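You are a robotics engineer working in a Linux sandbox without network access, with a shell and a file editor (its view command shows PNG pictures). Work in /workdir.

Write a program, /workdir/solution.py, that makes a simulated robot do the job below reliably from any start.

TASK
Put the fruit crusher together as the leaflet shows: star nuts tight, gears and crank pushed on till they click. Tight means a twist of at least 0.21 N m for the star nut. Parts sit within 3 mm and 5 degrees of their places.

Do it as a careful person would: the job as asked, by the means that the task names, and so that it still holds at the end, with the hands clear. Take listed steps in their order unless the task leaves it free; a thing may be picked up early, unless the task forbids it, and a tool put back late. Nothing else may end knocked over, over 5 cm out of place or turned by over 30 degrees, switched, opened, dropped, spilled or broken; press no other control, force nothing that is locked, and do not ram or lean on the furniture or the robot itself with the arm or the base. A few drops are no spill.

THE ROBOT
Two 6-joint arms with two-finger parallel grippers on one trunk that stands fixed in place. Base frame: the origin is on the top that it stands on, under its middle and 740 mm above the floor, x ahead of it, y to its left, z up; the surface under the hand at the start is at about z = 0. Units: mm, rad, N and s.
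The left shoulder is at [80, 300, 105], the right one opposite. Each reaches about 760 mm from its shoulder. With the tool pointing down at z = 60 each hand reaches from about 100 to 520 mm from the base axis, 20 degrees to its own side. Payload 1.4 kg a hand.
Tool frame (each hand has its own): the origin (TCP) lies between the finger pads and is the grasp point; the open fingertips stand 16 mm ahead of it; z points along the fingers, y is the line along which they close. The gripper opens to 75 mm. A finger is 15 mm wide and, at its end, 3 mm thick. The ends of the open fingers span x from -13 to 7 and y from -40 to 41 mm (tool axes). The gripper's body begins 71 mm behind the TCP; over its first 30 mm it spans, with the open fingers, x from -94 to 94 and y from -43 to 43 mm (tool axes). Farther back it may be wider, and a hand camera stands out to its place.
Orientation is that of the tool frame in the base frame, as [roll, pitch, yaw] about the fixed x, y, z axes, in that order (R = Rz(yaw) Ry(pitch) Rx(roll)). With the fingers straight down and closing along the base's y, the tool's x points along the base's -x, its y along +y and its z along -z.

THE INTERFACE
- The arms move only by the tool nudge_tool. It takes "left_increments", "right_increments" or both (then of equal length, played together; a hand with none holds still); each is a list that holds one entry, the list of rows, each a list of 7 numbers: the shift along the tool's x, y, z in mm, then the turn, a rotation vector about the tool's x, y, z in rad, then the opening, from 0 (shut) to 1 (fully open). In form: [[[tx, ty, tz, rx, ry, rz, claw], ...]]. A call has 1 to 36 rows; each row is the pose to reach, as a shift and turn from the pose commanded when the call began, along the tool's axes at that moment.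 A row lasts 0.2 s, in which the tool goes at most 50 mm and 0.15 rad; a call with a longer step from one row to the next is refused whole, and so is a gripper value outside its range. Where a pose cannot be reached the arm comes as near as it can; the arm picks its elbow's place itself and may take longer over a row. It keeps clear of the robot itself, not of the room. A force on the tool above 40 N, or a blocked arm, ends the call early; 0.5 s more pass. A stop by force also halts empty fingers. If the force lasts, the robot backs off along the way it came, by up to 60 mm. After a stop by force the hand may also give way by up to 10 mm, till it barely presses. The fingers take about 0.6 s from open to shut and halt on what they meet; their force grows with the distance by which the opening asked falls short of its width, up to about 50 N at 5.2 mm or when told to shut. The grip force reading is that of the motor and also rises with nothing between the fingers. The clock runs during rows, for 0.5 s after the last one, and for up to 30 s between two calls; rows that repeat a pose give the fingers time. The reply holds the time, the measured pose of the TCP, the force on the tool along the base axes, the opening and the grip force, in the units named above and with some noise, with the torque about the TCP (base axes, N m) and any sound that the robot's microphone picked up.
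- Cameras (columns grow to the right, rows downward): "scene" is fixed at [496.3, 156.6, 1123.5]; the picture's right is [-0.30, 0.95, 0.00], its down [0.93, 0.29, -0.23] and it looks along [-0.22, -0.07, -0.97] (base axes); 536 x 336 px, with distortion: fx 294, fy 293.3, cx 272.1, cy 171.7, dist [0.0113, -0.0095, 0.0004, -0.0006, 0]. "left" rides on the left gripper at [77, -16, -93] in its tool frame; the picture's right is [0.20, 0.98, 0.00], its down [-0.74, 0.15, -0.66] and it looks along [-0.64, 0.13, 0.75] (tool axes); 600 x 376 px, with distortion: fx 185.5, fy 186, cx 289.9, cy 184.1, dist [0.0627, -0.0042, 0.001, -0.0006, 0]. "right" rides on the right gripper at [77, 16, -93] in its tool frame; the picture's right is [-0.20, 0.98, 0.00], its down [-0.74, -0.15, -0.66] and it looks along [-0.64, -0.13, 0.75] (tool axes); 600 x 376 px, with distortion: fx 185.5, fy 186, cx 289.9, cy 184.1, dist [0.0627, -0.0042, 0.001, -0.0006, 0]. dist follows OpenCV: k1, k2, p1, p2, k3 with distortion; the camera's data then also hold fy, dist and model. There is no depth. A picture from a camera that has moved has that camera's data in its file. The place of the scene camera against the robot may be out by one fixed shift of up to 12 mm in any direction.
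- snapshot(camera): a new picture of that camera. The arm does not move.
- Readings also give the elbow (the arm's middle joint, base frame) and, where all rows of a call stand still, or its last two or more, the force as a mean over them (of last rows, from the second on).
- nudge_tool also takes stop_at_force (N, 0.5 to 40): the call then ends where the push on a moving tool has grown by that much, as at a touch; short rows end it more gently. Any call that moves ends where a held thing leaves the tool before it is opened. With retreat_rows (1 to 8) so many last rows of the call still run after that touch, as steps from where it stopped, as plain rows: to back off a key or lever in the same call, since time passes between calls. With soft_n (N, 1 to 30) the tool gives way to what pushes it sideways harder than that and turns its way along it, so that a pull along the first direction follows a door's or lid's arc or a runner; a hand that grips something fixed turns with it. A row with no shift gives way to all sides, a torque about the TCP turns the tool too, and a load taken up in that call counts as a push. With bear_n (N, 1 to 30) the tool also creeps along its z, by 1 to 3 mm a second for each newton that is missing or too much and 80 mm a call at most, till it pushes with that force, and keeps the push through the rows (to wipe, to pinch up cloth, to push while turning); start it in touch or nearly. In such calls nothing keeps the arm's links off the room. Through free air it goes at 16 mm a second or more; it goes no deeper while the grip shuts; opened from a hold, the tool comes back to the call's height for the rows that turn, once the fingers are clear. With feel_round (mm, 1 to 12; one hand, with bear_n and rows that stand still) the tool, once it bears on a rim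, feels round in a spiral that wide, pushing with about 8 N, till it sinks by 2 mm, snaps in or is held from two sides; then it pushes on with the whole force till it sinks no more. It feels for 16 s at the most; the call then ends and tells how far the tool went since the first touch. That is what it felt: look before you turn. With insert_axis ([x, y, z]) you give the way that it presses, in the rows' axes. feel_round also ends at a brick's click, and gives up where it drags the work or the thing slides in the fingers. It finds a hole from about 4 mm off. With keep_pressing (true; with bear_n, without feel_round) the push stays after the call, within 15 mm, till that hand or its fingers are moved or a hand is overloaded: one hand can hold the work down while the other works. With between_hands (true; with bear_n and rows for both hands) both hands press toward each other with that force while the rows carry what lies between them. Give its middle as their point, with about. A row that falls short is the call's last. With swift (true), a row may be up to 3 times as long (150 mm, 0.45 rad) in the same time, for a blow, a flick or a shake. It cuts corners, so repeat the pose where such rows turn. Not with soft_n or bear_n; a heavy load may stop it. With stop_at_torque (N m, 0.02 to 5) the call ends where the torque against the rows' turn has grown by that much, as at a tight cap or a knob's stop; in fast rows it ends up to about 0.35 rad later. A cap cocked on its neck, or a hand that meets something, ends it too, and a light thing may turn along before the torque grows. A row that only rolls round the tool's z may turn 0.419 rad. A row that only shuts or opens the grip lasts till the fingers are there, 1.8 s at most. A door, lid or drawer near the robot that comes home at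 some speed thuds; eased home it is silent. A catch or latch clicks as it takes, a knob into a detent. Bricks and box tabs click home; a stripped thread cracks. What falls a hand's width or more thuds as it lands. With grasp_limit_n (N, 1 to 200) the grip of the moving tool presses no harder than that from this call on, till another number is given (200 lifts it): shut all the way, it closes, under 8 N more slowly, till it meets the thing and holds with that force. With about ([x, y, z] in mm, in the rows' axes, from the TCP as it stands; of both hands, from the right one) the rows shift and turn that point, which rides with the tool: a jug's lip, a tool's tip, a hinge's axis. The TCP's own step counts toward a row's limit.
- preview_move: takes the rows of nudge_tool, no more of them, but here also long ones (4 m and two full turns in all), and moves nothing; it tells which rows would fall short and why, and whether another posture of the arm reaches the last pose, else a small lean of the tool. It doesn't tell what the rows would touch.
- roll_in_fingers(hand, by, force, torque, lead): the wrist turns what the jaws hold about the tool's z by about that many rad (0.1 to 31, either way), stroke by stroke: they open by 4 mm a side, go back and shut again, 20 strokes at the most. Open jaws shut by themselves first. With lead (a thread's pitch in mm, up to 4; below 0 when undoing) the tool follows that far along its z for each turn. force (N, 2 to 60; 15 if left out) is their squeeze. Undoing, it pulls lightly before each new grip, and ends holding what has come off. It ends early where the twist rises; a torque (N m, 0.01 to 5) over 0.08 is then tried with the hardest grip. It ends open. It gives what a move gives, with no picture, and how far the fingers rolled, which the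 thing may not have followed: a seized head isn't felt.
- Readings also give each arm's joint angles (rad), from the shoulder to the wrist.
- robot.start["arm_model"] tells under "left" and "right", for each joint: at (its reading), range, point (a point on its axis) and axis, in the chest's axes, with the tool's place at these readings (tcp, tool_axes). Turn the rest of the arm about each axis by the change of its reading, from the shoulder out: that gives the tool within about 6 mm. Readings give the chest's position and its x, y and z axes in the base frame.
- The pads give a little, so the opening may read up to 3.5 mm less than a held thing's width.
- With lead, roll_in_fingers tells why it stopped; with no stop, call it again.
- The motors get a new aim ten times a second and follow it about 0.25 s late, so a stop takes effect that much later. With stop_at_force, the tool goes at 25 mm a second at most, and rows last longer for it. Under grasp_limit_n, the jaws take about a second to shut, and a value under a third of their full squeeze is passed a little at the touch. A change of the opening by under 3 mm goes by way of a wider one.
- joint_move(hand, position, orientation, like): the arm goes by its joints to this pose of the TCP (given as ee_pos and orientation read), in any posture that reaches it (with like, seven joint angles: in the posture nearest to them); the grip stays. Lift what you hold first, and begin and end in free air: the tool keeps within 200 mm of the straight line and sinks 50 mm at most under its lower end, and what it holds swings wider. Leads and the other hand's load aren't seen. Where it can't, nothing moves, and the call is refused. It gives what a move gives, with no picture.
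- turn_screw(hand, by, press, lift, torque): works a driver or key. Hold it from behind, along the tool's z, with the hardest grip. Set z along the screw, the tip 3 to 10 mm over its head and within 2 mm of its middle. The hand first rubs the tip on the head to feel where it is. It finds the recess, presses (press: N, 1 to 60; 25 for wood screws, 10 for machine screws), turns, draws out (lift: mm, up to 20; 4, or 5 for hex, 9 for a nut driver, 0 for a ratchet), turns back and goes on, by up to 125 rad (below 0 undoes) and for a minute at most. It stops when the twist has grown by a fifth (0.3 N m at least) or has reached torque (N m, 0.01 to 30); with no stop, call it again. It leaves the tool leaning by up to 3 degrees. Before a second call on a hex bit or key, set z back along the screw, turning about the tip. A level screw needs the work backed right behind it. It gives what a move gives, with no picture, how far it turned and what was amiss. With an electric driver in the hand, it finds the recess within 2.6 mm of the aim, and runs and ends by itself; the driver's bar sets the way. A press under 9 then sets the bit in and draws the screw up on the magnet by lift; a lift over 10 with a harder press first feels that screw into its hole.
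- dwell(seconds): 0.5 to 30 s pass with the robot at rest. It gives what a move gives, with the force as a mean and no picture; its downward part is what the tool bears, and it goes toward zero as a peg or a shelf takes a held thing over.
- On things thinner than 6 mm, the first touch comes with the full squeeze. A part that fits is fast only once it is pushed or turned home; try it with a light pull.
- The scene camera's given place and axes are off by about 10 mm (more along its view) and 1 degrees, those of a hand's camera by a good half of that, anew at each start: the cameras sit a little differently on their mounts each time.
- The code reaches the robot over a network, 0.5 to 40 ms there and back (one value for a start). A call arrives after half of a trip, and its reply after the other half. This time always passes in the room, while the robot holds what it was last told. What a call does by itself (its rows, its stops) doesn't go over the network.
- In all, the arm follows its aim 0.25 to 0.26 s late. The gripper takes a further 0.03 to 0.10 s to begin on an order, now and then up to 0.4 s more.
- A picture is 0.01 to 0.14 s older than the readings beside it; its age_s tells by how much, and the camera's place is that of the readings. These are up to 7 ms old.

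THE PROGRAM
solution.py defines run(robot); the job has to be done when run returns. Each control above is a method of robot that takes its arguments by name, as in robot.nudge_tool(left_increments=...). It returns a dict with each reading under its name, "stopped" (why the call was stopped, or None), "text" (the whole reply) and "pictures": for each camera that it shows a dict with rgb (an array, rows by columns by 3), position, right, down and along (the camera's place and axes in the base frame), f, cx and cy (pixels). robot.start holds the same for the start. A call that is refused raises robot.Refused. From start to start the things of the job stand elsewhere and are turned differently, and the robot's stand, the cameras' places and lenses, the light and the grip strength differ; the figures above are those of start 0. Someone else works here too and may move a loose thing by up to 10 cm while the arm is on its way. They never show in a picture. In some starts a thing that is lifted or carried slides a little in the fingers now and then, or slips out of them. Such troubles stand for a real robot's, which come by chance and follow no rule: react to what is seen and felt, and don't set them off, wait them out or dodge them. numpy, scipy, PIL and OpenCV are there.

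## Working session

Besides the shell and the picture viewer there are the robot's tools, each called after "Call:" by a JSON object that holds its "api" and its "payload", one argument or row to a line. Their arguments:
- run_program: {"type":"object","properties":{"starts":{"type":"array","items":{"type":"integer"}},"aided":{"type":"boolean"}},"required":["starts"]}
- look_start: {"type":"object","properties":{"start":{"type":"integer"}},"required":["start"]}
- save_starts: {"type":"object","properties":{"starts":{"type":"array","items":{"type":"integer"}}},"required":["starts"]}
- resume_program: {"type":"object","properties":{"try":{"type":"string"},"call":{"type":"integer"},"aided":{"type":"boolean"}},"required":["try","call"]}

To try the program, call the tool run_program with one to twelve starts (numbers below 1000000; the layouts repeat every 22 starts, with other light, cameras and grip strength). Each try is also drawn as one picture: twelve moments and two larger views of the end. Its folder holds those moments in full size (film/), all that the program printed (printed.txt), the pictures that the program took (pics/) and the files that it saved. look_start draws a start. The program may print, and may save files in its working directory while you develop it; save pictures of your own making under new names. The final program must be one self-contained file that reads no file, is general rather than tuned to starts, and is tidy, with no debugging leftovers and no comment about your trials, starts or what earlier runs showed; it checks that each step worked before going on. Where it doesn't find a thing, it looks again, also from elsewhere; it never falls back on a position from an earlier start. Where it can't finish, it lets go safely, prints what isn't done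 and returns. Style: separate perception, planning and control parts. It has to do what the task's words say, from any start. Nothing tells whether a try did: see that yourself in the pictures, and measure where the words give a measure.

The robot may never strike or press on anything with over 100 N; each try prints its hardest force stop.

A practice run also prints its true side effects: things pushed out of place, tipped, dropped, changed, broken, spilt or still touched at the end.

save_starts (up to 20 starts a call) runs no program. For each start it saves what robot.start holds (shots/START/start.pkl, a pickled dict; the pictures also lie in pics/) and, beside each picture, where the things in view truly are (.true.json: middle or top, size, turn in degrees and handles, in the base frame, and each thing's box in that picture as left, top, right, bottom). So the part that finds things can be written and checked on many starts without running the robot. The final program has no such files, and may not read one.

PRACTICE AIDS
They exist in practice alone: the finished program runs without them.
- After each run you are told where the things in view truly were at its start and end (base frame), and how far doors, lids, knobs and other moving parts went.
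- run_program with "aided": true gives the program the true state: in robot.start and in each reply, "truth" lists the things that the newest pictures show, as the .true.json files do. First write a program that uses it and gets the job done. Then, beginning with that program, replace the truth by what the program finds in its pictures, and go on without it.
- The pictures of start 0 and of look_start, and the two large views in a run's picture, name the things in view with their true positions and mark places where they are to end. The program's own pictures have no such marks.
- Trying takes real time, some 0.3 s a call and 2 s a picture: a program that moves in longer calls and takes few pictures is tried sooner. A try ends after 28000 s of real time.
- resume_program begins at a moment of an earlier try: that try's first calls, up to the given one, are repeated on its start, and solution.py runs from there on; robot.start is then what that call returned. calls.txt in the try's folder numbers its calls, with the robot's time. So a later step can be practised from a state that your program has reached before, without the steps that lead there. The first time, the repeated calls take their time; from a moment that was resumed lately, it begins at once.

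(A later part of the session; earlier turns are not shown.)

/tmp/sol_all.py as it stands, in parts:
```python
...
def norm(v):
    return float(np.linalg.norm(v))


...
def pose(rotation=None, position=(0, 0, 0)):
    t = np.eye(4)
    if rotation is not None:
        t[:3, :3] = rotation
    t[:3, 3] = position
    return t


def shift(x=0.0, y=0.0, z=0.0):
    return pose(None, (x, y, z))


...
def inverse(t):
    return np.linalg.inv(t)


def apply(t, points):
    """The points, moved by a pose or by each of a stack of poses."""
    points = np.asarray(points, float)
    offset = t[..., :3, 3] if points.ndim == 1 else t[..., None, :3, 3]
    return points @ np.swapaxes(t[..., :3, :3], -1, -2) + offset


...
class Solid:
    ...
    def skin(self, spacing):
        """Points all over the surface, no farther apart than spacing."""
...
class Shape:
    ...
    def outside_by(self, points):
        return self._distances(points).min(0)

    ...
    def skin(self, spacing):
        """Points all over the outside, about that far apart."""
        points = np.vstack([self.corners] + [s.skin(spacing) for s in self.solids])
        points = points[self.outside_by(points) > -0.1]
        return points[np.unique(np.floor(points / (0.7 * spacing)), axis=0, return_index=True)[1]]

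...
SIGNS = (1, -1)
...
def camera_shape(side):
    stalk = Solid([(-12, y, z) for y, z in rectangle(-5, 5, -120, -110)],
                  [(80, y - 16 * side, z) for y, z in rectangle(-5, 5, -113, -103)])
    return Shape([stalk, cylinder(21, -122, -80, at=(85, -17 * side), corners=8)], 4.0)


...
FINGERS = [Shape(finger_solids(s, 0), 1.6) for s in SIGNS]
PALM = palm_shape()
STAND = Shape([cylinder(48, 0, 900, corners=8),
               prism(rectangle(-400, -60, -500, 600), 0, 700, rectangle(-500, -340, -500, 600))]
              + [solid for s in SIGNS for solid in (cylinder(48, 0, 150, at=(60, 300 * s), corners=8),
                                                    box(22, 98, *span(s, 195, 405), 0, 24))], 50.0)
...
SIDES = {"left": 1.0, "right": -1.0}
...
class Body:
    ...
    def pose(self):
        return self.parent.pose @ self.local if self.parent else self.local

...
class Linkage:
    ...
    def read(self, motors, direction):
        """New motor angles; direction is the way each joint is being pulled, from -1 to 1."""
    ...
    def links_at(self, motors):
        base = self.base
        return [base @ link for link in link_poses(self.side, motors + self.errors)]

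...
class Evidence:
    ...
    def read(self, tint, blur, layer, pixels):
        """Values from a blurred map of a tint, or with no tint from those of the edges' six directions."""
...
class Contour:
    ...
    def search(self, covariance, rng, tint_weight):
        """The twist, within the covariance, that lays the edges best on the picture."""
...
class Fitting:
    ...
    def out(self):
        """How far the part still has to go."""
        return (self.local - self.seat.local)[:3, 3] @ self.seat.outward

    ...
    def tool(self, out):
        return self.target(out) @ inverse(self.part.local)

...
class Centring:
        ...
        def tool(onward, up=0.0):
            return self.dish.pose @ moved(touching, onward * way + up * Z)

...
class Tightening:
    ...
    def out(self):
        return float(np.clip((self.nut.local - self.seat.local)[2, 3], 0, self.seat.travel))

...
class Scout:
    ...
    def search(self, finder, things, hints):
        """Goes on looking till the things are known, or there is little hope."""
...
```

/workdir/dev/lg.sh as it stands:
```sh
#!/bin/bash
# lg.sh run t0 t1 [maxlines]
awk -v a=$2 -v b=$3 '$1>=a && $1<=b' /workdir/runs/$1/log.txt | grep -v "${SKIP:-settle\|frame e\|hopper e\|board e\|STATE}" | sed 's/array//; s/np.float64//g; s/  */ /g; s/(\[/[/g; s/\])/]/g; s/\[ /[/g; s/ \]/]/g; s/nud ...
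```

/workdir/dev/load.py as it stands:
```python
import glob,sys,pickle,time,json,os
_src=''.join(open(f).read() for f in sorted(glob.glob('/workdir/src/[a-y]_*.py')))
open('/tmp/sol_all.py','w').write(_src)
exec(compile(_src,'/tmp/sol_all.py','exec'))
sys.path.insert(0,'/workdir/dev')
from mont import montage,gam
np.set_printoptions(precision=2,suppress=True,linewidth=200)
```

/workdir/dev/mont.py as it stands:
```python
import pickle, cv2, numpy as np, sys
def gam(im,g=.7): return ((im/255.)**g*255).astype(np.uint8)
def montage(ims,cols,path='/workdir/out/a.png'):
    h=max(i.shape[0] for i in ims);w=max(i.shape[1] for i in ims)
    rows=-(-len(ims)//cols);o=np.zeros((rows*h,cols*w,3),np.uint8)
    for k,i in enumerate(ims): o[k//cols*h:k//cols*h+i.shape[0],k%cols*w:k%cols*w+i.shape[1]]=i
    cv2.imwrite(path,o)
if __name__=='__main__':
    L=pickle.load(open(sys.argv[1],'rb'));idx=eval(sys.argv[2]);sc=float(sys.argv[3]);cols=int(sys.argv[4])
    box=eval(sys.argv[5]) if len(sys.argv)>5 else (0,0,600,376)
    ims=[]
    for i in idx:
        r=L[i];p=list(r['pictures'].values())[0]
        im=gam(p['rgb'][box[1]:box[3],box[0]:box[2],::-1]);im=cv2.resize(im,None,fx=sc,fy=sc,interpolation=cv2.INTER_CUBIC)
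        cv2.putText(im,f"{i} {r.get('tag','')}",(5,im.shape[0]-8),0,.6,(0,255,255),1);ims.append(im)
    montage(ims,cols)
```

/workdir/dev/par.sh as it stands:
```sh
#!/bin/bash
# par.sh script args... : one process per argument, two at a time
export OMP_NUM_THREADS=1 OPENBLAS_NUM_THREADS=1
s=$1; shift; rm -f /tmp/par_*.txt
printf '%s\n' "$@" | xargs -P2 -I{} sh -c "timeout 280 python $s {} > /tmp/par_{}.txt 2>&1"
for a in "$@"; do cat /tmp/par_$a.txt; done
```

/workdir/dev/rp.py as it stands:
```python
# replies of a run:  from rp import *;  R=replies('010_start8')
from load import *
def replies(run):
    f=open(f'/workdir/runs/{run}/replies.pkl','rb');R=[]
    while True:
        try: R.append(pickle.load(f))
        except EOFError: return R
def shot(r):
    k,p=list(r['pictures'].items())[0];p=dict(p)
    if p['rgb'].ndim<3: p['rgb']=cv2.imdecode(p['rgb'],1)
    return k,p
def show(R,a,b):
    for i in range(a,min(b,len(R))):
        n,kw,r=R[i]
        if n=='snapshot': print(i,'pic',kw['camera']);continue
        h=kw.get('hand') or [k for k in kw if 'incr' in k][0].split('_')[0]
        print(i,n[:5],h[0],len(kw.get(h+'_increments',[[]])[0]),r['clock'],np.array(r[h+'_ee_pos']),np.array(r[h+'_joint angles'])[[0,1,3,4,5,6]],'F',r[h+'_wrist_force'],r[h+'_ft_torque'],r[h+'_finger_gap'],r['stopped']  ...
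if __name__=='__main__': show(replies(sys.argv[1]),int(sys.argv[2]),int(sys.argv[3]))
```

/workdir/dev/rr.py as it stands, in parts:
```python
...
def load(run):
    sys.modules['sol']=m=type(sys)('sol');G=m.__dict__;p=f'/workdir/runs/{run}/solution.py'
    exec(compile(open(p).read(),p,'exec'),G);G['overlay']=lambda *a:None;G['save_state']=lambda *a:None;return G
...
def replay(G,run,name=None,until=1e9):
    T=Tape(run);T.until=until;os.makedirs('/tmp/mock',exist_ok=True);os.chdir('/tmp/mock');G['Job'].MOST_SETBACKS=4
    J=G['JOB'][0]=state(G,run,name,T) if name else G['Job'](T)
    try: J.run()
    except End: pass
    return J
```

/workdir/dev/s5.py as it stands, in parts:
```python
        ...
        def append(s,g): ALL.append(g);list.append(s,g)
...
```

```bash
cd /workdir/dev; SKIP="frame e\|hopper e\|board e\|STATE" W=200 ./lg.sh 023_start12 300 400 60
```

```text
 301.7 p47r bearing e0.68 t0.61 sh0.67 len352 d [-0.4 -0. 1.1] [1. -0.3 0.3] near+0.01 
 301.7 took gap 16.4 inhand [-0.1 0.5 0.8 0.5 -0.5 0.1] ([202., -104., 45.], -153.0, 7)
 301.7 == bearing right held [498.3 -102.4 56.8] grip [-0. -0.3 -1.] [0.3 5.5 21.1] final [313. -51.7 102.6] [0.3 -0. -1.] 4.7 cpu90
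 307.3 p48r bearing e0.60 t0.51 sh0.66 len347 d [0.5 -0.1 -0.2] [0.1 0.1 0.1] near+0.00 
 308.9 p49r bearing e0.63 t0.52 sh0.66 len345 d [0.9 -0.1 -0.5] [0.2 -0.2 0.1] near+0.00 
 314.8 p50l bearing e0.78 t0.59 sh0.32 len189 d [-1.4 0.1 0.6] [-0.1 -0.3 -0.7] near+-0.01 
 314.8 align 1 [-1.6 -0.3 43.1] [0.1 -0.4 -0.1] F [2.5 1.9 0.9] gap 16.4 ([20., -56., 129.], -89.0, 1)
 316.8 settle 0.2 in 1
 316.8 poise 39.3 [-0.1 -0.1 40.] [-0.2 0.4 -0.] F [-3.3 -3.1 -2.8] gap 16.4 ([20., -56., 129.], -89.0, 1)
 318.9 push 27.299999999999997 1 2 [-0.5 -0.2 25.3] [-0.1 0.4 -0.] F [4.2 4.6 1.8] gap 16.4 ([20., -56., 129.], -89.0, 1)
 320.9 push -1.9999999999999858 5 [0.3 -0.7 0.5] [0.3 0.1 -0.1] F [3.4 3.6 4.8] gap 16.4 ([20., -56., 129.], -89.0, 1)
 321.6 bring_home [0.7 -0.8 0.8] [0.4 0.2 -0.2] F [-0.3 -1.1 -2.3] gap 16.4 ([20., -56., 129.], -89.0, 1)
 324.8 p51r bearing e0.88 t0.80 sh0.48 len168 d [1.8 -0.4 -0.6] [-0.7 1.2 -0.4] near+-0.01 
 324.8 DONE 3 bearing [-0.5 -1. -0.2 1. 0.7 -0.4] ([22., -56., 87.], -90.0, 0) [[290.0, 10.0], 90.0)]
 324.8 == bearing left lies [140.7 30.5 16.9] grip [0. -0.6 -0.8] [0. 3.8 21.9] final [270.3 -51.9 103.4] [0.6 -0. -0.8] 7.6 cpu94
 336.4 p52l bearing e0.65 t0.62 sh1.00 len460 d [0. 0.6 1.] [0.3 0. 0.1] near+0.00 
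 338.5 settle 2.0 in 2
 339.9 p53l bearing e0.63 t0.54 sh1.00 len529 d [-0.2 0.2 0.3] [0.1 0.2 -0.1] near+0.00 
 345.1 settle 7.5 in 4
 345.1 !! SETBACK the left hand does not get round the bearing take:3241 > take:2534 > reach:2528 Setback the left hand does not get round the bearing
 347.8 == bearing left lies [140.8 31.5 17.4] grip [0. 0.6 -0.8] [0. -3.8 21.9] final [270.4 -51.2 103.3] [0.6 -0. -0.8] 7.3 cpu97
 351.1 p54l bearing e0.66 t0.61 sh1.00 len466 d [-0.2 0.1 0.2] [0.2 0. 0.] near+0.00 
 351.1 settle 2.3 in 0
 352.8 p55l bearing e0.66 t0.52 sh1.00 len522 d [-0.2 0.2 0.4] [0.1 0. 0.] near+0.00 
 358.1 settle 8.4 in 4
 358.1 !! SETBACK the left hand does not get round the bearing take:3241 > take:2534 > reach:2528 Setback the left hand does not get round the bearing
 360.8 == bearing left lies [140.7 31.8 17.5] grip [0. -0.5 -0.9] [0. 4.3 21.] final [269.8 -50.9 102.4] [0.5 -0. -0.9] 8.4 cpu100
 364.7 p56l bearing e0.64 t0.60 sh1.00 len458 d [-0.2 0. -0.2] [-0. 0.1 -0.] near+0.00 
 364.7 settle 1.6 in 0
 366.2 p57l bearing e0.57 t0.44 sh1.00 len512 d [0.1 0.4 -0.2] [0.1 0. 0.] near+0.00 
 371.5 settle 11.9 in 4
 371.5 !! SETBACK the left hand does not get round the bearing take:3241 > take:2534 > reach:2528 Setback the left hand does not get round the bearing
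 374.2 == bearing left lies [140.9 31.8 17.5] grip [0. 0.5 -0.9] [0. -4.3 21.] final [270. -50.9 102.4] [0.5 -0. -0.9] 8.4 cpu103
 378.0 p58l bearing e0.63 t0.61 sh1.00 len457 d [-0.2 0.1 -0.1] [0. 0.1 0.] near+0.00 
 378.0 settle 1.9 in 0
 379.7 p59l bearing e0.58 t0.50 sh1.00 len515 d [-0.3 0.2 -0.2] [0. 0.1 0.] near+0.00 
 384.9 settle 10.7 in 4
 384.9 !! SETBACK the left hand does not get round the bearing take:3241 > take:2534 > reach:2528 Setback the left hand does not get round the bearing
 388.9 GAVE UP bearing
```

```bash
cd /workdir/dev; SKIP="STATE" W=200 ./lg.sh 023_start17 205 236 60; cat w3.py w6.py; python - <<'E'
from rp import *
R=replies('023_start17')
for i,(n,kw,r) in enumerate(R):
    if 208<r.get('clock',0)<224: show(R,i,i+1)
E
```

```text
 205.6 p30l frame e0.76 t0.78 sh0.51 len2054 d [-1.1 0.3 -0.1] [0.2 0.1 -0.] near+0.00 
 205.6 p30l dish e0.75 t0.86 sh0.91 len1500 d [0.4 -0.2 -0.2] [0.1 0.3 0.] near+0.00 
 205.6 measure at [1. -2.8 6.7] [-0.2 -0.4 0.9] ([1., -3., 26.], 91.0, 0) [[290.0, 10.0], 90.0)]
 205.6 NUDGE left [-0. 1. 0.] z [-0. 0. -1.] x [-0. 1. 0.] cpu74
 211.5 p31l frame e0.77 t0.85 sh0.79 len2751 d [-0.3 0.4 -0.2] [-0. 0.1 0.] near+-0.00 
 214.2 p32l frame e0.75 t0.86 sh0.71 len3699 d [-0.1 0.1 -0.] [-0.1 -0.1 -0.1] near+0.00 
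 219.7 settle 4.5 in 4
 223.1 nudge at [1. -2.8 6.7] [-0.2 -0.4 0.9] ([1., -3., 26.], 91.0, 0) [[290.0, 10.0], 90.0)]
 227.8 p33l frame e0.79 t0.77 sh0.49 len1933 d [-0.4 0.1 -0.1] [-0.1 -0. -0.] near+0.01 
 227.8 p33l dish e0.71 t0.85 sh0.96 len1542 d [0.2 -0. -0.3] [0.1 0.3 0.] near+0.00 
 235.7 p34r frame e0.75 t0.72 sh0.43 len1651 d [-0.2 -0. 0.5] [-0. -0. 0.1] near+-0.00 
 235.7 p34r dish e0.63 t0.77 sh0.90 len1448 d [-0.2 -0.2 0.4] [0.1 -0. -0.1] near+0.00 
 235.7 measure at [1. -2.8 6.7] [-0.2 -0.5 0.9] ([1., -3., 26.], 91.0, 0) [[290.0, 10.0], 90.0)]
 235.7 NUDGE left [-0. 1. 0.] z [-0. 0. -1.] x [-0. 1. 0.] cpu76
# joint aims against readings round a time:  w3.py run t0 t1
from rp import *
np.set_printoptions(precision=3,suppress=True,linewidth=200)
R=replies(sys.argv[1]);a,b=map(float,sys.argv[2:4])
for i,(n,kw,r) in enumerate(R):
    if n in('snapshot','start') or not a<=r['clock']<=b: continue
    h=kw.get('hand') or [k for k in kw if 'incr' in k][0].split('_')[0];rows=kw.get(h+'_increments',[[[0]*7]])[0]
    print(i,h[0],len(rows),r['clock'],np.array(rows[-1][:3]).round(1),r[h+'_ee_pos'],np.array(r[h+'_joint angles'])[[0,1,3,4,5,6]],'F',r[h+'_wrist_force'],r[h+'_finger_gap'],r['stopped'] or '')
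from rp import *
R=replies(sys.argv[1]);S=[r[2] for r in R[1:] if r[0]=='snapshot']
a=[((shot(S[int(n)-1])[1]['rgb']/255)**.7*255).astype(np.uint8)[:,:,::-1] for n in sys.argv[2:]];a=[cv2.resize(x,(900,564),interpolation=cv2.INTER_CUBIC) for x in a]
cv2.imwrite('/workdir/out/a.png',np.vstack(a) if len(a)<3 else cv2.resize(np.vstack([np.hstack(a[:2]),np.hstack((a+a)[2:4])]),None,fx=.7,fy=.7,interpolation=cv2.INTER_AREA))
92 nudge l 20 211.5 [284.9  26.2 147.7] [ 0.94  0.44  1.19  1.47  1.53 -0.59] F [1.4, -1.8, -0.2] [-0.05, 0.03, 0.07] 2.3 
94 nudge l 10 214.2 [284.1  26.2  72.1] [ 0.94  0.42  1.51  1.16  1.54 -0.59] F [3.3, -4.5, 8.1] [-0.44, 0.1, -0.04] 2.3 
96 nudge l 5 215.9 [285.8  28.   70.8] [ 0.93  0.4   1.54  1.13  1.54 -0.59] F [2.3, -4.0, 2.8] [-0.02, 0.02, 0.04] 2.3 
97 nudge l 2 216.9 [286.2  31.8  68.7] [ 0.92  0.4   1.55  1.13  1.53 -0.61] F [1.1, -2.6, 5.3] [-0.22, 0.0, 0.08] 2.3 
98 nudge l 2 217.8 [286.   32.2  68.4] [ 0.92  0.4   1.55  1.13  1.53 -0.6 ] F [0.3, -1.6, 7.0] [-0.42, -0.03, -0.09] 2.3 
99 nudge l 2 218.7 [285.7  32.6  68.6] [ 0.92  0.4   1.55  1.13  1.53 -0.6 ] F [-0.2, -2.0, 7.1] [-0.36, 0.02, -0.09] 2.3 
100 nudge l 2 219.7 [285.4  33.1  68.3] [ 0.92  0.4   1.55  1.13  1.53 -0.6 ] F [-2.0, 2.0, 4.8] [-0.44, 0.09, -0.13] 2.3 
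101 nudge l 3 220.8 [284.2  31.5  70.2] [ 0.93  0.42  1.53  1.16  1.54 -0.59] F [-3.7, 6.7, 1.8] [-0.29, -0.04, -0.07] 2.3 
102 nudge l 9 223.1 [285.   28.4 145.3] [ 0.93  0.43  1.21  1.46  1.54 -0.59] F [-3.0, 5.0, -2.5] [-0.06, 0.02, -0.05] 2.3 
```

```bash
cd /workdir/dev; cat rr.py; cat load.py build.py; ls ../runs/023_start12; head -30 g7.py | cut -c1-220
```

```text
# replays a run with its own solution.py:  from rr import *; G=load(run); ...hooks...; replay(G,run,state)
import sys,pickle,os,cv2,numpy as np,re
def load(run):
    sys.modules['sol']=m=type(sys)('sol');G=m.__dict__;p=f'/workdir/runs/{run}/solution.py'
    exec(compile(open(p).read(),p,'exec'),G);G['overlay']=lambda *a:None;G['save_state']=lambda *a:None;return G
class End(BaseException): pass
class Tape:
    class Refused(Exception): pass
    def __init__(s,run):
        f=open(f'/workdir/runs/{run}/replies.pkl','rb');s.R=[];s.i=0;s.until=1e9;s.robot=s
        while True:
            try: s.R.append(pickle.load(f))
            except EOFError: break
        s.start=s.R[0][2];s.last=s.start
    def __getattr__(s,name):
        if name.startswith('__') or name=='sync': raise AttributeError
        def call(**kw):
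            s.i+=1
            if s.i>=min(len(s.R),s.until) or s.R[s.i][0]!=name: print('tape ends',s.i,len(s.R),name);raise End
            r=dict(s.R[s.i][2])
            if 'pictures' in r: r['pictures']={k:dict(p,rgb=cv2.imdecode(p['rgb'],1)) for k,p in r['pictures'].items()}
            else: s.last=r
            return r
        return call
def state(G,run,name,T):
    S=G['_statics']();S['robot']=T
    class U(pickle.Unpickler):
        def persistent_load(s,n): return S[n]
        def find_class(s,m,n): return G[n] if n in G and 'numpy' not in m and m not in('builtins','copyreg') else (eval(n,G) if '.' in n and n.split('.')[0] in G else super().find_class(m,n))
    T.i=int(re.search(rf'STATE {name} call (\d+)',open(f'/workdir/runs/{run}/log.txt').read())[1])
    return U(open(f'/workdir/runs/{run}/state_{name}.pkl','rb')).load()
def replay(G,run,name=None,until=1e9):
    T=Tape(run);T.until=until;os.makedirs('/tmp/mock',exist_ok=True);os.chdir('/tmp/mock');G['Job'].MOST_SETBACKS=4
    J=G['JOB'][0]=state(G,run,name,T) if name else G['Job'](T)
    try: J.run()
    except End: pass
    return J
import glob,sys,pickle,time,json,os
_src=''.join(open(f).read() for f in sorted(glob.glob('/workdir/src/[a-y]_*.py')))
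open('/tmp/sol_all.py','w').write(_src)
exec(compile(_src,'/tmp/sol_all.py','exec'))
sys.path.insert(0,'/workdir/dev')
from mont import montage,gam
np.set_printoptions(precision=2,suppress=True,linewidth=200)
# python dev/build.py [experiment.py]  -> solution.py
import glob,sys
s='\n\n'.join(open(f).read().strip('\n')+'\n' for f in sorted(glob.glob('/workdir/src/[a-y]_*.py')))
if len(sys.argv)>1: s+=open('/workdir/dev/harness.py').read()+open(sys.argv[1]).read()
open('/workdir/solution.py','w').write(s)
calls.txt
film
film.png
log.txt
ov
pics
printed.txt
replies.pkl
solution.py
state_0.pkl
state_1.pkl
state_2.pkl
state_3.pkl
state_s.pkl
from g6 import *
for terms in (('off','mount','base','back','grav'),('off','mount','base','back'),('off','mount','base')):
    out=[fit(k,terms) for k in data];R=np.vstack([o[1] for o in out]);print(terms,np.sqrt((R**2).mean(0)),np.median(np.abs(R),0)*1.48)
    if terms[-1] in('grav',):
        for k,o in zip(data,out):
            x=np.round(o[0]*np.r_[[1e3]*6,1,1,1,[1e3]*3,1,1,1,[1e3]*15],1);print(k,' | '.join(' '.join(f'{v:g}' for v in x[6*i:6*i+6]) for i in range(5)))
print(data[(12,'left')][1][0][2],data[(12,'left')][1][5][2])
```

```bash
cd /workdir/dev; cat > b1.py <<'E'
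# blocked hands: b1.py run  -> /tmp/blk_run.pkl
from rr import *
run=sys.argv[1];G=load(run);g=type('g',(),G);out=[];np.set_printoptions(precision=1,suppress=True,linewidth=200)
log=open(f'/workdir/runs/{run}/log.txt').read().split('\n');want=[];st='s'
for l in log:
    m=re.search(r'STATE (\S+) call (\d+)',l)
    if m: st=m[1]
    m=re.search(r'settle ([\d.]+) in 4',l)
    if m and float(m[1])>3.5 and st not in want: want.append(st)
calls={m[1]:int(m[2]) for l in log for m in [re.search(r'STATE (\S+) call (\d+)',l)] if m}
_s=G['Arm'].settle
def settle(A,tool,*a,**k):
    r=_s(A,tool,*a,**k)
    if r>3.5:
        W=G['JOB'][0].world;T=A.hand.tool.pose
        out.append(dict(run=run,t=A.robot.last['clock'],i=A.robot.i,hand=A.hand.name,tool=T,goal=tool,gap=A.hand.gap,F=A.force,M=A.torque,motors=A.hand.motors,aim=A.aim,held=bool(A.hand.held),links=A.hand.links_at(A.hand.motors),things=[(t.kind.name,t.pose) for t in W.things if t.known]))
    return r
G['Arm'].settle=settle
for st in want:
    nxt=min([c for c in calls.values() if c>calls[st]]+[calls[st]+130]);replay(G,run,st,nxt)
pickle.dump(out,open(f'/tmp/blk_{run}.pkl','wb'));print(run,want,len(out))
E
./par.sh b1.py 023_start12 023_start15 023_start17 023_start24 023_start25 023_start38 022_start13 2>&1 | grep -v "^the \|tape\|GAVE\|Not done"
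```

```text
023_start12 ['3'] 4
023_start15 ['s', '2'] 12
023_start17 ['s', '3'] 6
023_start24 ['2', '3'] 2
023_start25 ['3', '8'] 4
023_start38 ['s', '3'] 8
022_start13 ['3'] 2
```

View /workdir/runs/023_start12/film.png

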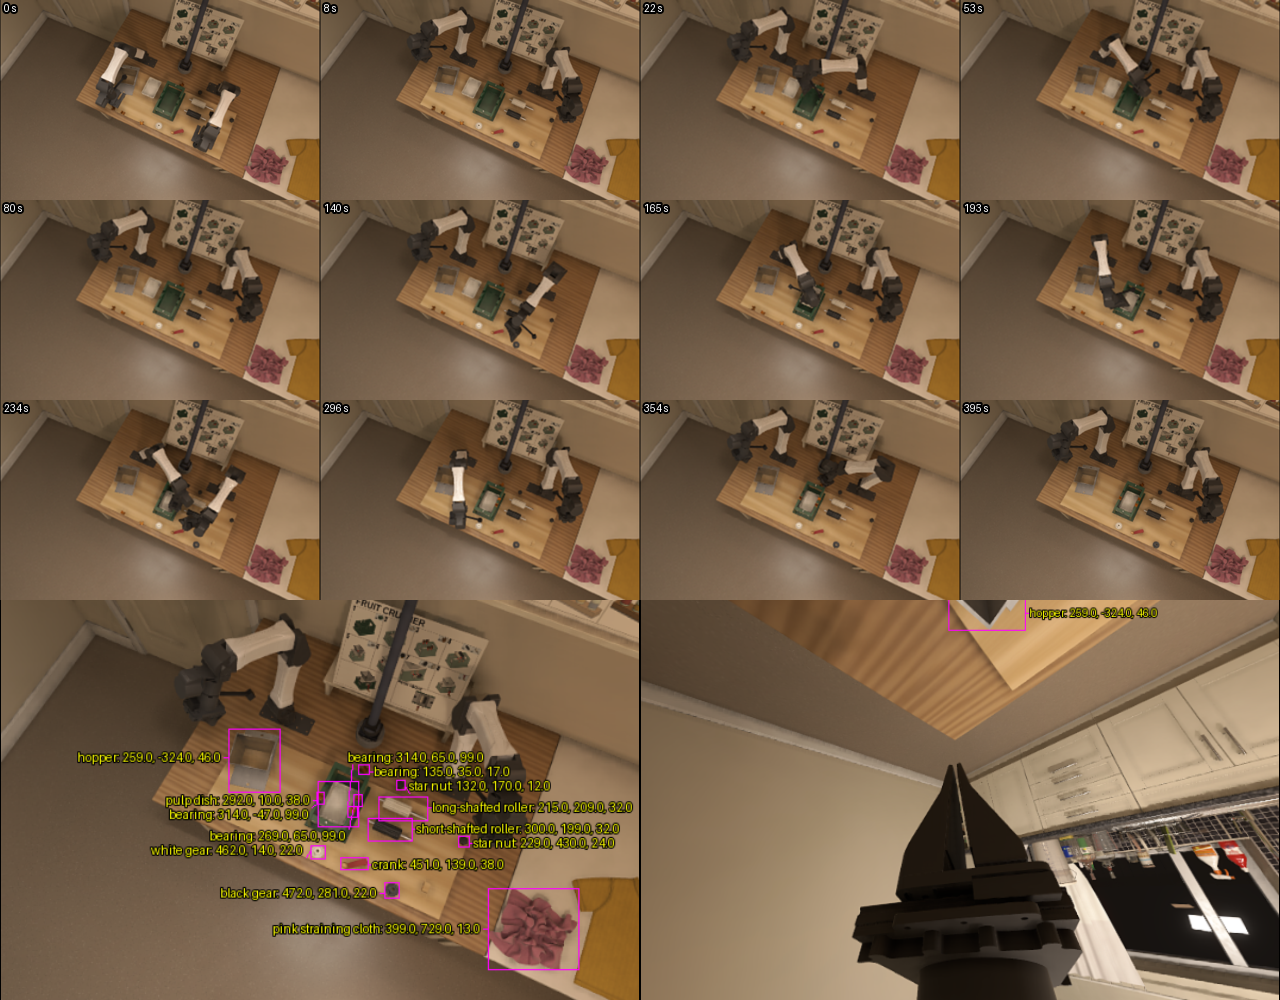

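```bash
cd /workdir/dev; cat > b2.py <<'E'
from load import *
KS={k.name:k for k in globals().values() if isinstance(k,Kind)}
np.set_printoptions(precision=0,suppress=True)
for f in sorted(glob.glob('/tmp/blk_*.pkl')):
  last=None
  for c in pickle.load(open(f,'rb')):
    T=c['tool'];Ti=inverse(T);side=SIDES[c['hand']]
    miss=apply(Ti,c['goal'][:3,3]);F=Ti[:3,:3]@c['F'];M=Ti[:3,:3]@c['M']*1000
    if last is not None and norm(T[:3,3]-last)<1.5: continue
    last=T[:3,3]
    parts={'fing':np.vstack([apply(shift(y=s*c['gap']/2),f.skin(3)) for f,s in zip(FINGERS,SIGNS)]),'palm':PALM.skin(4),'cam':camera_shape(side).skin(4)}
    res=[]
    for n,P in parts.items():
        Q=apply(T,P)
        for name,placed in c['things']+[('stand',np.eye(4))]:
            sh=STAND if name=='stand' else KS[name].shape
            if name!='stand' and norm(apply(placed,sh.middle)-T[:3,3])>sh.radius+200: continue
            d=sh.outside_by(apply(inverse(placed),Q));k=d.argmin()
            if d[k]<16: res.append((d[k],n,name,P[k]))
        k=Q[:,2].argmin()
        if Q[k,2]<16: res.append((Q[k,2],n,'table',P[k]))
    print(c['run'][2:],c['t'],c['hand'][0],'at',T[:3,3],'z',(T[:3,2]*10),'gap',c['gap'],'miss',miss,'F',F,'lever',np.cross(F,M)/(F@F),'|',' ; '.join(f'{d:.0f} {n}-{m} {p}' for d,n,m,p in sorted(res,key=lambda r:r[0])[:4]))
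E
export OMP_NUM_THREADS=1 OPENBLAS_NUM_THREADS=1; python b2.py | sed 's/  */ /g; s/\. / /g; s/\.\]/]/g; s/\[ /[/g'
```

```text
2_start13 0.0 l at [444 40 54] z [-2 -7 -7] gap 41.9 miss [-1 3 6] F [2 -3 -7] lever [-77 -19 -13] | 5 fing-bearing [-4 21 16] ; 7 fing-frame [6 50 -61] ; 10 fing-white gear [-52 -23 -35] ; 12 palm-frame [6 46 -71]
3_start12 0.0 l at [135 38 28] z [5 -4 -8] gap 33.2 miss [0 -1 7] F [6 -2 -23] lever [-92 43 -27] | 5 fing-bearing [-17 -17 4] ; 10 fing-table [6 20 16] ; 10 fing-frame [-76 45 -61] ; 13 palm-frame [-82 46 -71]
3_start12 0.0 l at [134 40 27] z [5 -4 -8] gap 33.2 miss [-2 -3 7] F [6 -1 -24] lever [-95 44 -28] | 3 fing-bearing [-17 -17 4] ; 9 fing-table [6 20 16] ; 11 fing-frame [-76 45 -61] ; 12 palm-frame [-82 46 -71]
3_start12 0.0 l at [131 37 31] z [4 -2 -9] gap 33.6 miss [-1 -0 12] F [6 -1 -23] lever [-85 41 -23] | 7 fing-bearing [6 -16 16] ; 8 fing-frame [-76 45 -61] ; 13 palm-frame [-76 40 -66] ; 14 cam-stand [85 -39 -80]
3_start12 0.0 l at [133 39 30] z [4 -2 -9] gap 25.5 miss [-1 -2 10] F [8 0 -24] lever [-87 35 -27] | 1 fing-bearing [6 -12 16] ; 9 fing-frame [-76 41 -61] ; 12 palm-frame [-76 40 -66] ; 13 fing-table [6 -16 16]
3_start15 0.0 l at [287 35 68] z [0 -0 -10] gap 3.4 miss [3 -1 4] F [3 -2 -5] lever [-73 -23 -29] | 6 fing-pulp dish [6 5 16] ; 9 fing-frame [-72 -5 -57]
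3_start15 0.0 l at [285 34 69] z [0 -0 -10] gap 3.4 miss [4 -0 4] F [1 -1 -7] lever [-60 -21 -5] | 7 fing-pulp dish [6 -5 16] ; 9 fing-frame [-72 -5 -56]
3_start15 0.0 l at [287 38 68] z [0 -0 -10] gap 3.4 miss [-0 -2 4] F [0 -1 -6] lever [-53 -17 1] | 3 fing-pulp dish [6 5 16] ; 10 fing-frame [-74 -29 -59]
3_start15 0.0 r at [514 -76 27] z [3 -0 -10] gap 33.7 miss [4 -3 4] F [-2 2 -2] lever [-1 -2 -0] | 4 fing-bearing [6 -16 16] ; 8 fing-board [6 -22 4] ; 8 fing-table [6 -20 16] ; 12 cam-frame [100 2 -122]
3_start15 0.0 r at [306 -46 144] z [3 0 -10] gap 16.7 miss [7 -5 2] F [5 -5 2] lever [2 2 0] | -1 fing-bearing [-4 -8 16] ; 10 fing-frame [6 -11 16]
3_start15 0.0 r at [308 -48 143] z [3 0 -10] gap 16.7 miss [6 -5 0] F [3 -3 2] lever [-0 -4 -7] | -1 fing-bearing [-4 -8 16] ; 10 fing-frame [3 -11 16]
3_start15 0.0 r at [298 -54 143] z [3 0 -10] gap 16.7 miss [-3 2 4] F [3 -2 1] lever [5 3 -18] | -1 fing-bearing [-4 -8 16] ; 9 fing-frame [6 -11 16]
3_start15 0.0 r at [305 -56 143] z [3 0 -9] gap 16.7 miss [1 6 2] F [4 -3 2] lever [-2 -5 -6] | -1 fing-bearing [-4 -8 16] ; 9 fing-frame [6 -11 16]
3_start17 0.0 l at [286 37 68] z [-0 -0 -10] gap 2.3 miss [2 0 4] F [2 -2 -5] lever [-76 -24 -22] | 5 fing-pulp dish [6 4 16] ; 9 fing-frame [-72 5 -56]
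3_start17 0.0 l at [287 35 69] z [-0 -0 -10] gap 2.3 miss [3 -1 4] F [-5 1 -9] lever [-34 -11 16] | 6 fing-pulp dish [6 -4 16] ; 9 fing-frame [-70 -27 -55]
3_start17 0.0 r at [461 -235 41] z [0 7 -7] gap 41.8 miss [2 -3 12] F [1 -1 -12] lever [-102 37 -10] | 4 fing-bearing [2 -20 16] ; 13 palm-board [-94 46 -71] ; 14 fing-hopper [-30 22 -10] ; 14 fing-board [-17 26 4]
3_start17 0.0 r at [461 -233 42] z [-0 7 -7] gap 41.8 miss [1 -3 11] F [1 2 -12] lever [-87 34 -0] | 5 fing-bearing [2 -20 16] ; 13 palm-board [-94 46 -71] ; 14 fing-hopper [-30 24 -10] ; 15 fing-board [-17 26 4]
3_start24 0.0 r at [135 -6 34] z [1 4 -9] gap 24.9 miss [1 -1 12] F [6 3 -18] lever [-91 -34 -37] | 2 fing-bearing [1 -12 16] ; 6 fing-board [3 -15 16] ; 15 palm-frame [-82 -12 -71]
3_start24 0.0 l at [242 484 41] z [3 -6 -7] gap 42.4 miss [2 -1 9] F [0 0 -14] lever [-96 23 -2] | 7 fing-bearing [-4 -21 16] ; 14 fing-board [-17 -26 4] ; 15 palm-board [-94 34 -71]
3_start25 0.0 l at [252 437 41] z [4 -6 -7] gap 42.1 miss [3 0 10] F [3 0 -18] lever [-95 23 -17] | 7 fing-bearing [6 21 16] ; 13 palm-star nut [-94 -42 -82] ; 14 fing-board [-17 -26 4] ; 14 palm-board [-94 38 -71]
3_start25 0.0 l at [291 482 37] z [4 -6 -7] gap 45.0 miss [-0 1 7] F [2 -2 -12] lever [-100 40 -21] | 6 fing-star nut [-1 22 14] ; 8 fing-board [-17 28 4] ; 14 palm-table [-94 46 -71]
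3_start25 0.0 l at [291 480 38] z [4 -6 -7] gap 45.0 miss [-2 0 7] F [4 -0 -12] lever [-94 32 -33] | 7 fing-star nut [-1 22 16] ; 9 fing-board [-54 41 -37] ; 14 palm-table [-94 46 -71]
3_start38 0.0 r at [288 -60 69] z [-0 0 -10] gap 2.7 miss [4 0 5] F [-0 1 -8] lever [-70 12 3] | 7 fing-pulp dish [6 -4 16] ; 9 fing-frame [-70 27 -55]
3_start38 0.0 r at [514 -67 32] z [2 1 -10] gap 42.5 miss [-1 -4 12] F [-10 2 -9] lever [90 12 -100] | -3 cam-frame [107 17 -103] ; 4 fing-bearing [6 -21 16] ; 12 fing-table [6 -24 16] ; 14 fing-board [6 -27 2]
3_start38 0.0 r at [510 -63 35] z [2 0 -10] gap 42.5 miss [-5 -5 16] F [-9 3 -10] lever [101 5 -90] | -4 cam-frame [106 14 -99] ; 3 fing-bearing [6 -21 16] ; 12 fing-board [6 -21 9]
3_start38 0.0 r at [515 -63 35] z [2 0 -10] gap 42.5 miss [1 -5 15] F [6 -4 -7] lever [67 -3 56] | -2 cam-frame [107 17 -103] ; 3 fing-bearing [-4 -21 16]
```

```bash
cd /workdir/dev; cat > b3.py <<'E'
# all hand poses of a run: b3.py run  -> /tmp/all_run.pkl
from rr import *
run=sys.argv[1];G=load(run);out=[];_r=G['Handler'].read
def read(H,reply):
    _r(H,reply);W=H.world;name,kw,_=H.robot.R[H.robot.i];h=kw.get('hand') or [k for k in kw if 'incr' in k][0].split('_')[0];hand=W.hands[h=='right'];A=H.arms[hand]
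    if hand.tool.pose[2,3]<230: out.append(dict(t=reply['clock'],i=H.robot.i,hand=h,tool=hand.tool.pose,gap=hand.gap,F=A.force,M=A.torque,held=hand.held and hand.held.kind.name,things=[(t.kind.name,t.pose) for t in W.things if t.known and t is not hand.held]))
G['Handler'].read=read
replay(G,run,'s');pickle.dump(out,open(f'/tmp/all_{run}.pkl','wb'));print(run,len(out))
E
export OMP_NUM_THREADS=1 OPENBLAS_NUM_THREADS=1
(for r in 7 15 17 19 30 27 25 24; do timeout 400 python b3.py 023_start$r 2>&1 | tail -1; done > /tmp/b3.txt &) ; W=220 ./lg.sh 023_start32 300 360 40; echo; grep -a -n "SETBACK\|== white gear" ../runs/023_start24/log.txt | cut -c1-220 | tail -12
```

```text
 301.8 p44r bearing e0.63 t0.78 sh0.61 len291 d [0.8 -0.3 -0.3] [-0.1 0.4 -0.6] near+-0.03 
 303.4 p45r bearing e0.67 t0.78 sh0.63 len340 d [-0.2 -0.2 -0.] [-0.1 0.1 -0.1] 
 307.5 p46l bearing e0.81 t0.67 sh0.85 len620 d [0.9 0.5 -1.] [0.5 -29.8 0.2] WIDE from 0.47 
 307.5 align 1 [8. 1.2 44.4] [0.4 -29.7 0.5] F [2. 5.1 1.1] gap 16.5 ([-22., 57., 128.], -89.0, 29)
 312.5 poise 39.3 [0.4 -0.2 40.5] [-0.2 0.2 0.] F [-3.2 -5.7 -5.2] gap 16.5 ([-22., 57., 128.], -89.0, 29)
 314.6 push 27.299999999999997 1 2 [-0.3 -0.6 25.3] [-0.3 0.5 -0.] F [2.7 4.4 0.8] gap 16.5 ([-22., 57., 128.], -89.0, 29)
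 316.6 push -2.0 5 [-0.2 -0.4 1.4] [0. 0.2 -0.1] F [4.4 5.1 4.7] gap 16.5 ([-22., 57., 128.], -89.0, 29)
 317.3 bring_home [-0.4 -0.3 1.4] [0.1 0.3 -0.1] F [1.9 1.6 0.5] gap 16.5 ([-22., 57., 128.], -89.0, 29)
 319.9 p47r bearing e0.86 t0.54 sh0.57 len227 d [1. -0.7 -0.4] [-1.1 1.2 -0.6] near+0.00 
 319.9 DONE 2 bearing [-0.9 -0.5 -0.1 1. 1. -0.5] ([-22., 56., 87.], -90.0, 0) [[290.0, -40.0], 90.0)]
 319.9 == bearing right lies [514.1 -347.4 16.4] grip [0. -0.1 -1.] [0. 4.8 21.9] final [304.8 -101. 103.3] [0.1 0. -1.] 7.4 cpu88
 319.9 !! SETBACK no free way for the left arm take:3241 > take:2534 > reach:2516 > park:2447 > go:2442 > route:1848 Setback no free way for the left arm
 329.1 == bearing right lies [514.1 -347.4 16.4] grip [0. 0.1 -1.] [0. -4.8 21.9] final [304.8 -101. 103.3] [0.1 0. -1.] 7.4 cpu92
 329.1 !! SETBACK no free way for the left arm take:3241 > take:2534 > reach:2516 > park:2447 > go:2442 > route:1848 Setback no free way for the left arm
 335.9 == bearing right lies [514.1 -347.4 16.4] grip [0. -0.5 -0.9] [0. 4.3 21.] final [305.3 -101. 102.5] [0.5 0. -0.9] 7.6 cpu96
 335.9 !! SETBACK no free way for the left arm take:3241 > take:2534 > reach:2516 > park:2447 > go:2442 > route:1848 Setback no free way for the left arm
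 341.9 == bearing right lies [514.1 -347.4 16.4] grip [0. 0.5 -0.9] [0. -4.3 21.] final [305.3 -101. 102.5] [0.5 0. -0.9] 7.6 cpu101
 341.9 !! SETBACK no free way for the left arm take:3241 > take:2534 > reach:2516 > park:2447 > go:2442 > route:1848 Setback no free way for the left arm
 347.8 GAVE UP bearing
 347.8 !! SETBACK no free way for the left arm withdraw:3102 > park:2447 > go:2442 > route:1848 Setback no free way for the left arm
 349.4 !! SETBACK no free way for the left arm withdraw:3102 > park:2447 > go:2442 > route:1848 Setback no free way for the left arm
 351.1 !! SETBACK no free way for the left arm withdraw:3102 > park:2447 > go:2442 > route:1848 Setback no free way for the left arm
 352.7 !! SETBACK no free way for the left arm withdraw:3102 > park:2447 > go:2442 > route:1848 Setback no free way for the left arm

484:1197.7 !! SETBACK no free way for the left arm advance:3245 > advance:3067 > run:2690 > carry:2551 > go:2442 > route:1848 Setback no free way for the left arm
485:1201.5 == white gear left held [ 376.2 -106.6   80.4] grip [-0.   0.4 -0.9] [-0.1 -3.2 27.2] final [302.5 209.9  98.4] [ 0.  -0.9 -0.4] 6.2 cpu262
486:1201.5 !! SETBACK no free way for the left arm advance:3245 > advance:3067 > run:2690 > carry:2551 > go:2442 > route:1848 Setback no free way for the left arm
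487:1203.0 == white gear left held [ 375.6 -106.4   82.7] grip [-0.   0.4 -0.9] [-0.1 -3.2 27.2] final [302.5 209.9  98.4] [ 0.  -0.9 -0.4] 6.2 cpu262
488:1203.0 !! SETBACK no free way for the left arm advance:3245 > advance:3067 > run:2690 > carry:2551 > go:2442 > route:1848 Setback no free way for the left arm
489:1204.2 == white gear left held [ 375.6 -106.3   82.7] grip [-0.   0.4 -0.9] [-0.1 -3.2 27.2] final [302.5 209.9  98.4] [ 0.  -0.9 -0.4] 6.2 cpu263
490:1204.2 !! SETBACK no free way for the left arm advance:3245 > advance:3067 > run:2690 > carry:2551 > go:2442 > route:1848 Setback no free way for the left arm
492:1205.6 !! SETBACK no free way for the left arm withdraw:3101 > set_down:2564 > carry:2551 > go:2442 > route:1848 Setback no free way for the left arm
493:1207.4 !! SETBACK no free way for the left arm withdraw:3101 > set_down:2564 > carry:2551 > go:2442 > route:1848 Setback no free way for the left arm
494:1209.1 !! SETBACK no free way for the left arm withdraw:3101 > set_down:2564 > carry:2551 > go:2442 > route:1848 Setback no free way for the left arm
495:1211.0 !! SETBACK no free way for the left arm withdraw:3101 > set_down:2564 > carry:2551 > go:2442 > route:1848 Setback no free way for the left arm
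496:1213.3 !! SETBACK no free way for the left arm withdraw:3101 > set_down:2564 > carry:2551 > go:2442 > route:1848 Setback no free way for the left arm
```

```bash
cd /workdir/dev; grep -a "DONE\|SETBACK" ../runs/023_start26/log.txt | sed 's/array//; s/np.float64//g; s/  */ /g; s/advance:[0-9]* > //g' | cut -c1-190 | head -22
```

```text
 344.4 DONE 0 pulp dish [-0.1 1.7 -0.6 0. -0.4 -0.2] (([ 0., 2., 26.]), 90.0, 0) [([290.0, -40.0], 90.0)]
 391.5 DONE 1 bearing [-0.9 -0.5 0.4 0.4 1. -0.3] (([22., 56., 87.]), 90.0, 0) [([290.0, -40.0], 90.0)]
 438.4 DONE 2 bearing [-0.9 -1. -0.3 0.2 0.5 -0.1] (([-22., 56., 87.]), -90.0, 0) [([290.0, -40.0], 90.0)]
 521.4 DONE 3 bearing [-1.5 -0.3 0.1 0.5 2. 0. ] (([ 22., -56., 87.]), 90.0, 0) [([290.0, -40.0], 90.0)]
 603.7 DONE 4 bearing [ 0.8 1.3 -0.2 -0.5 -1.1 0.4] (([-22., -56., 87.]), 91.0, 0) [([290.0, -40.0], 90.0)]
 666.4 DONE 5 white roller [ 0.1 -0.4 1.9 -0.7 0. 0. ] (([22., 20., 83.]), 0.0, 90) [([290.0, -40.0], 90.0)]
 737.5 DONE 6 black roller [ 0.3 -1.2 0. -0.7 -0.1 0. ] (([-22., 10., 83.]), 0.0, 90) [([290.0, -40.0], 90.0)]
 780.2 DONE 7 hopper [-0.4 0.9 1.6 -0.2 0.1 0.3] (([ 1., 0., 139.]), -90.0, 0) [([290.0, -40.0], 90.0)]
 889.5 !! SETBACK the left arm was stopped while it pressed run:2691 > mount:2676 > enter:2755 > g:3224 > push:2625 > press:2377 Setback the left arm was stopped while it pressed
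 904.2 !! SETBACK the star nut lies 5 mm and 30 degrees from where it did run:2690 > carry:2553 > check_steady:2511 Setback the star nut lies 5 mm and 30 degrees from where it did
1110.1 DONE 8 star nut [-1.2 -2. -0.7 0.2 -2.5 0. ] (([-95., 1., 119.]), 12.0, 0) [([290.0, -40.0], 90.0)]
1241.6 !! SETBACK the fingers closed to 0 mm on the star nut run:2902 > g:3224 > wrench:2888 Setback the fingers closed to 0 mm on the star nut
1255.8 !! SETBACK the right hand does not get round the star nut run:2899 > reach:2528 Setback the right hand does not get round the star nut
1285.8 !! SETBACK the fingers closed to 0 mm on the star nut run:2902 > g:3224 > wrench:2888 Setback the fingers closed to 0 mm on the star nut
1315.6 !! SETBACK the fingers closed to 0 mm on the star nut run:2902 > g:3224 > wrench:2888 Setback the fingers closed to 0 mm on the star nut
1373.7 !! SETBACK the frame is not where it was run:2690 > carry:2552 > watch:2499 > sight:2467 > look:2455 Missing the frame is not where it was
1530.0 !! SETBACK the frame is nowhere to be seen find_frame:2990 Setback the frame is nowhere to be seen
1675.3 !! SETBACK the frame is nowhere to be seen find_frame:2990 Setback the frame is nowhere to be seen
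1833.7 !! SETBACK the frame is nowhere to be seen find_frame:2990 Setback the frame is nowhere to be seen
1991.4 !! SETBACK the frame is nowhere to be seen find_frame:2990 Setback the frame is nowhere to be seen
2136.6 !! SETBACK the frame is nowhere to be seen find_frame:2990 Setback the frame is nowhere to be seen
2281.2 !! SETBACK the frame is nowhere to be seen find_frame:2990 Setback the frame is nowhere to be seen
```

```bash
cd /workdir; ls; wc -l src/*; cat /tmp/b3.txt | tail; ls /tmp/*.pkl; ps aux | grep python | head
```

```text
dev
keep
out
pics
runs
shots
solution.py
src
start0
   154 src/a_geometry.py
   183 src/b_solids.py
   140 src/c_models.py
   233 src/d_kinds.py
    89 src/e_kinematics.py
   170 src/f_belief.py
   123 src/g_world.py
   270 src/h_pictures.py
   125 src/i_eyes.py
   243 src/j_finding.py
   123 src/k_space.py
   384 src/l_plans.py
   157 src/m_arms.py
   174 src/n_handling.py
   349 src/o_mounting.py
    86 src/p_scout.py
    93 src/q_job.py
  3096 total
/tmp/blk_022_start13.pkl
/tmp/blk_023_start12.pkl
/tmp/blk_023_start15.pkl
/tmp/blk_023_start17.pkl
/tmp/blk_023_start24.pkl
/tmp/blk_023_start25.pkl
/tmp/blk_023_start38.pkl
/tmp/crank.pkl
/tmp/log.pkl
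agent    11811  0.0  0.0   7696  3252 ?        S    23:35   0:00 timeout 400 python b3.py 023_start7
agent    11861  0.0  0.0   4320  2696 ?        S    23:35   0:00 grep python
```

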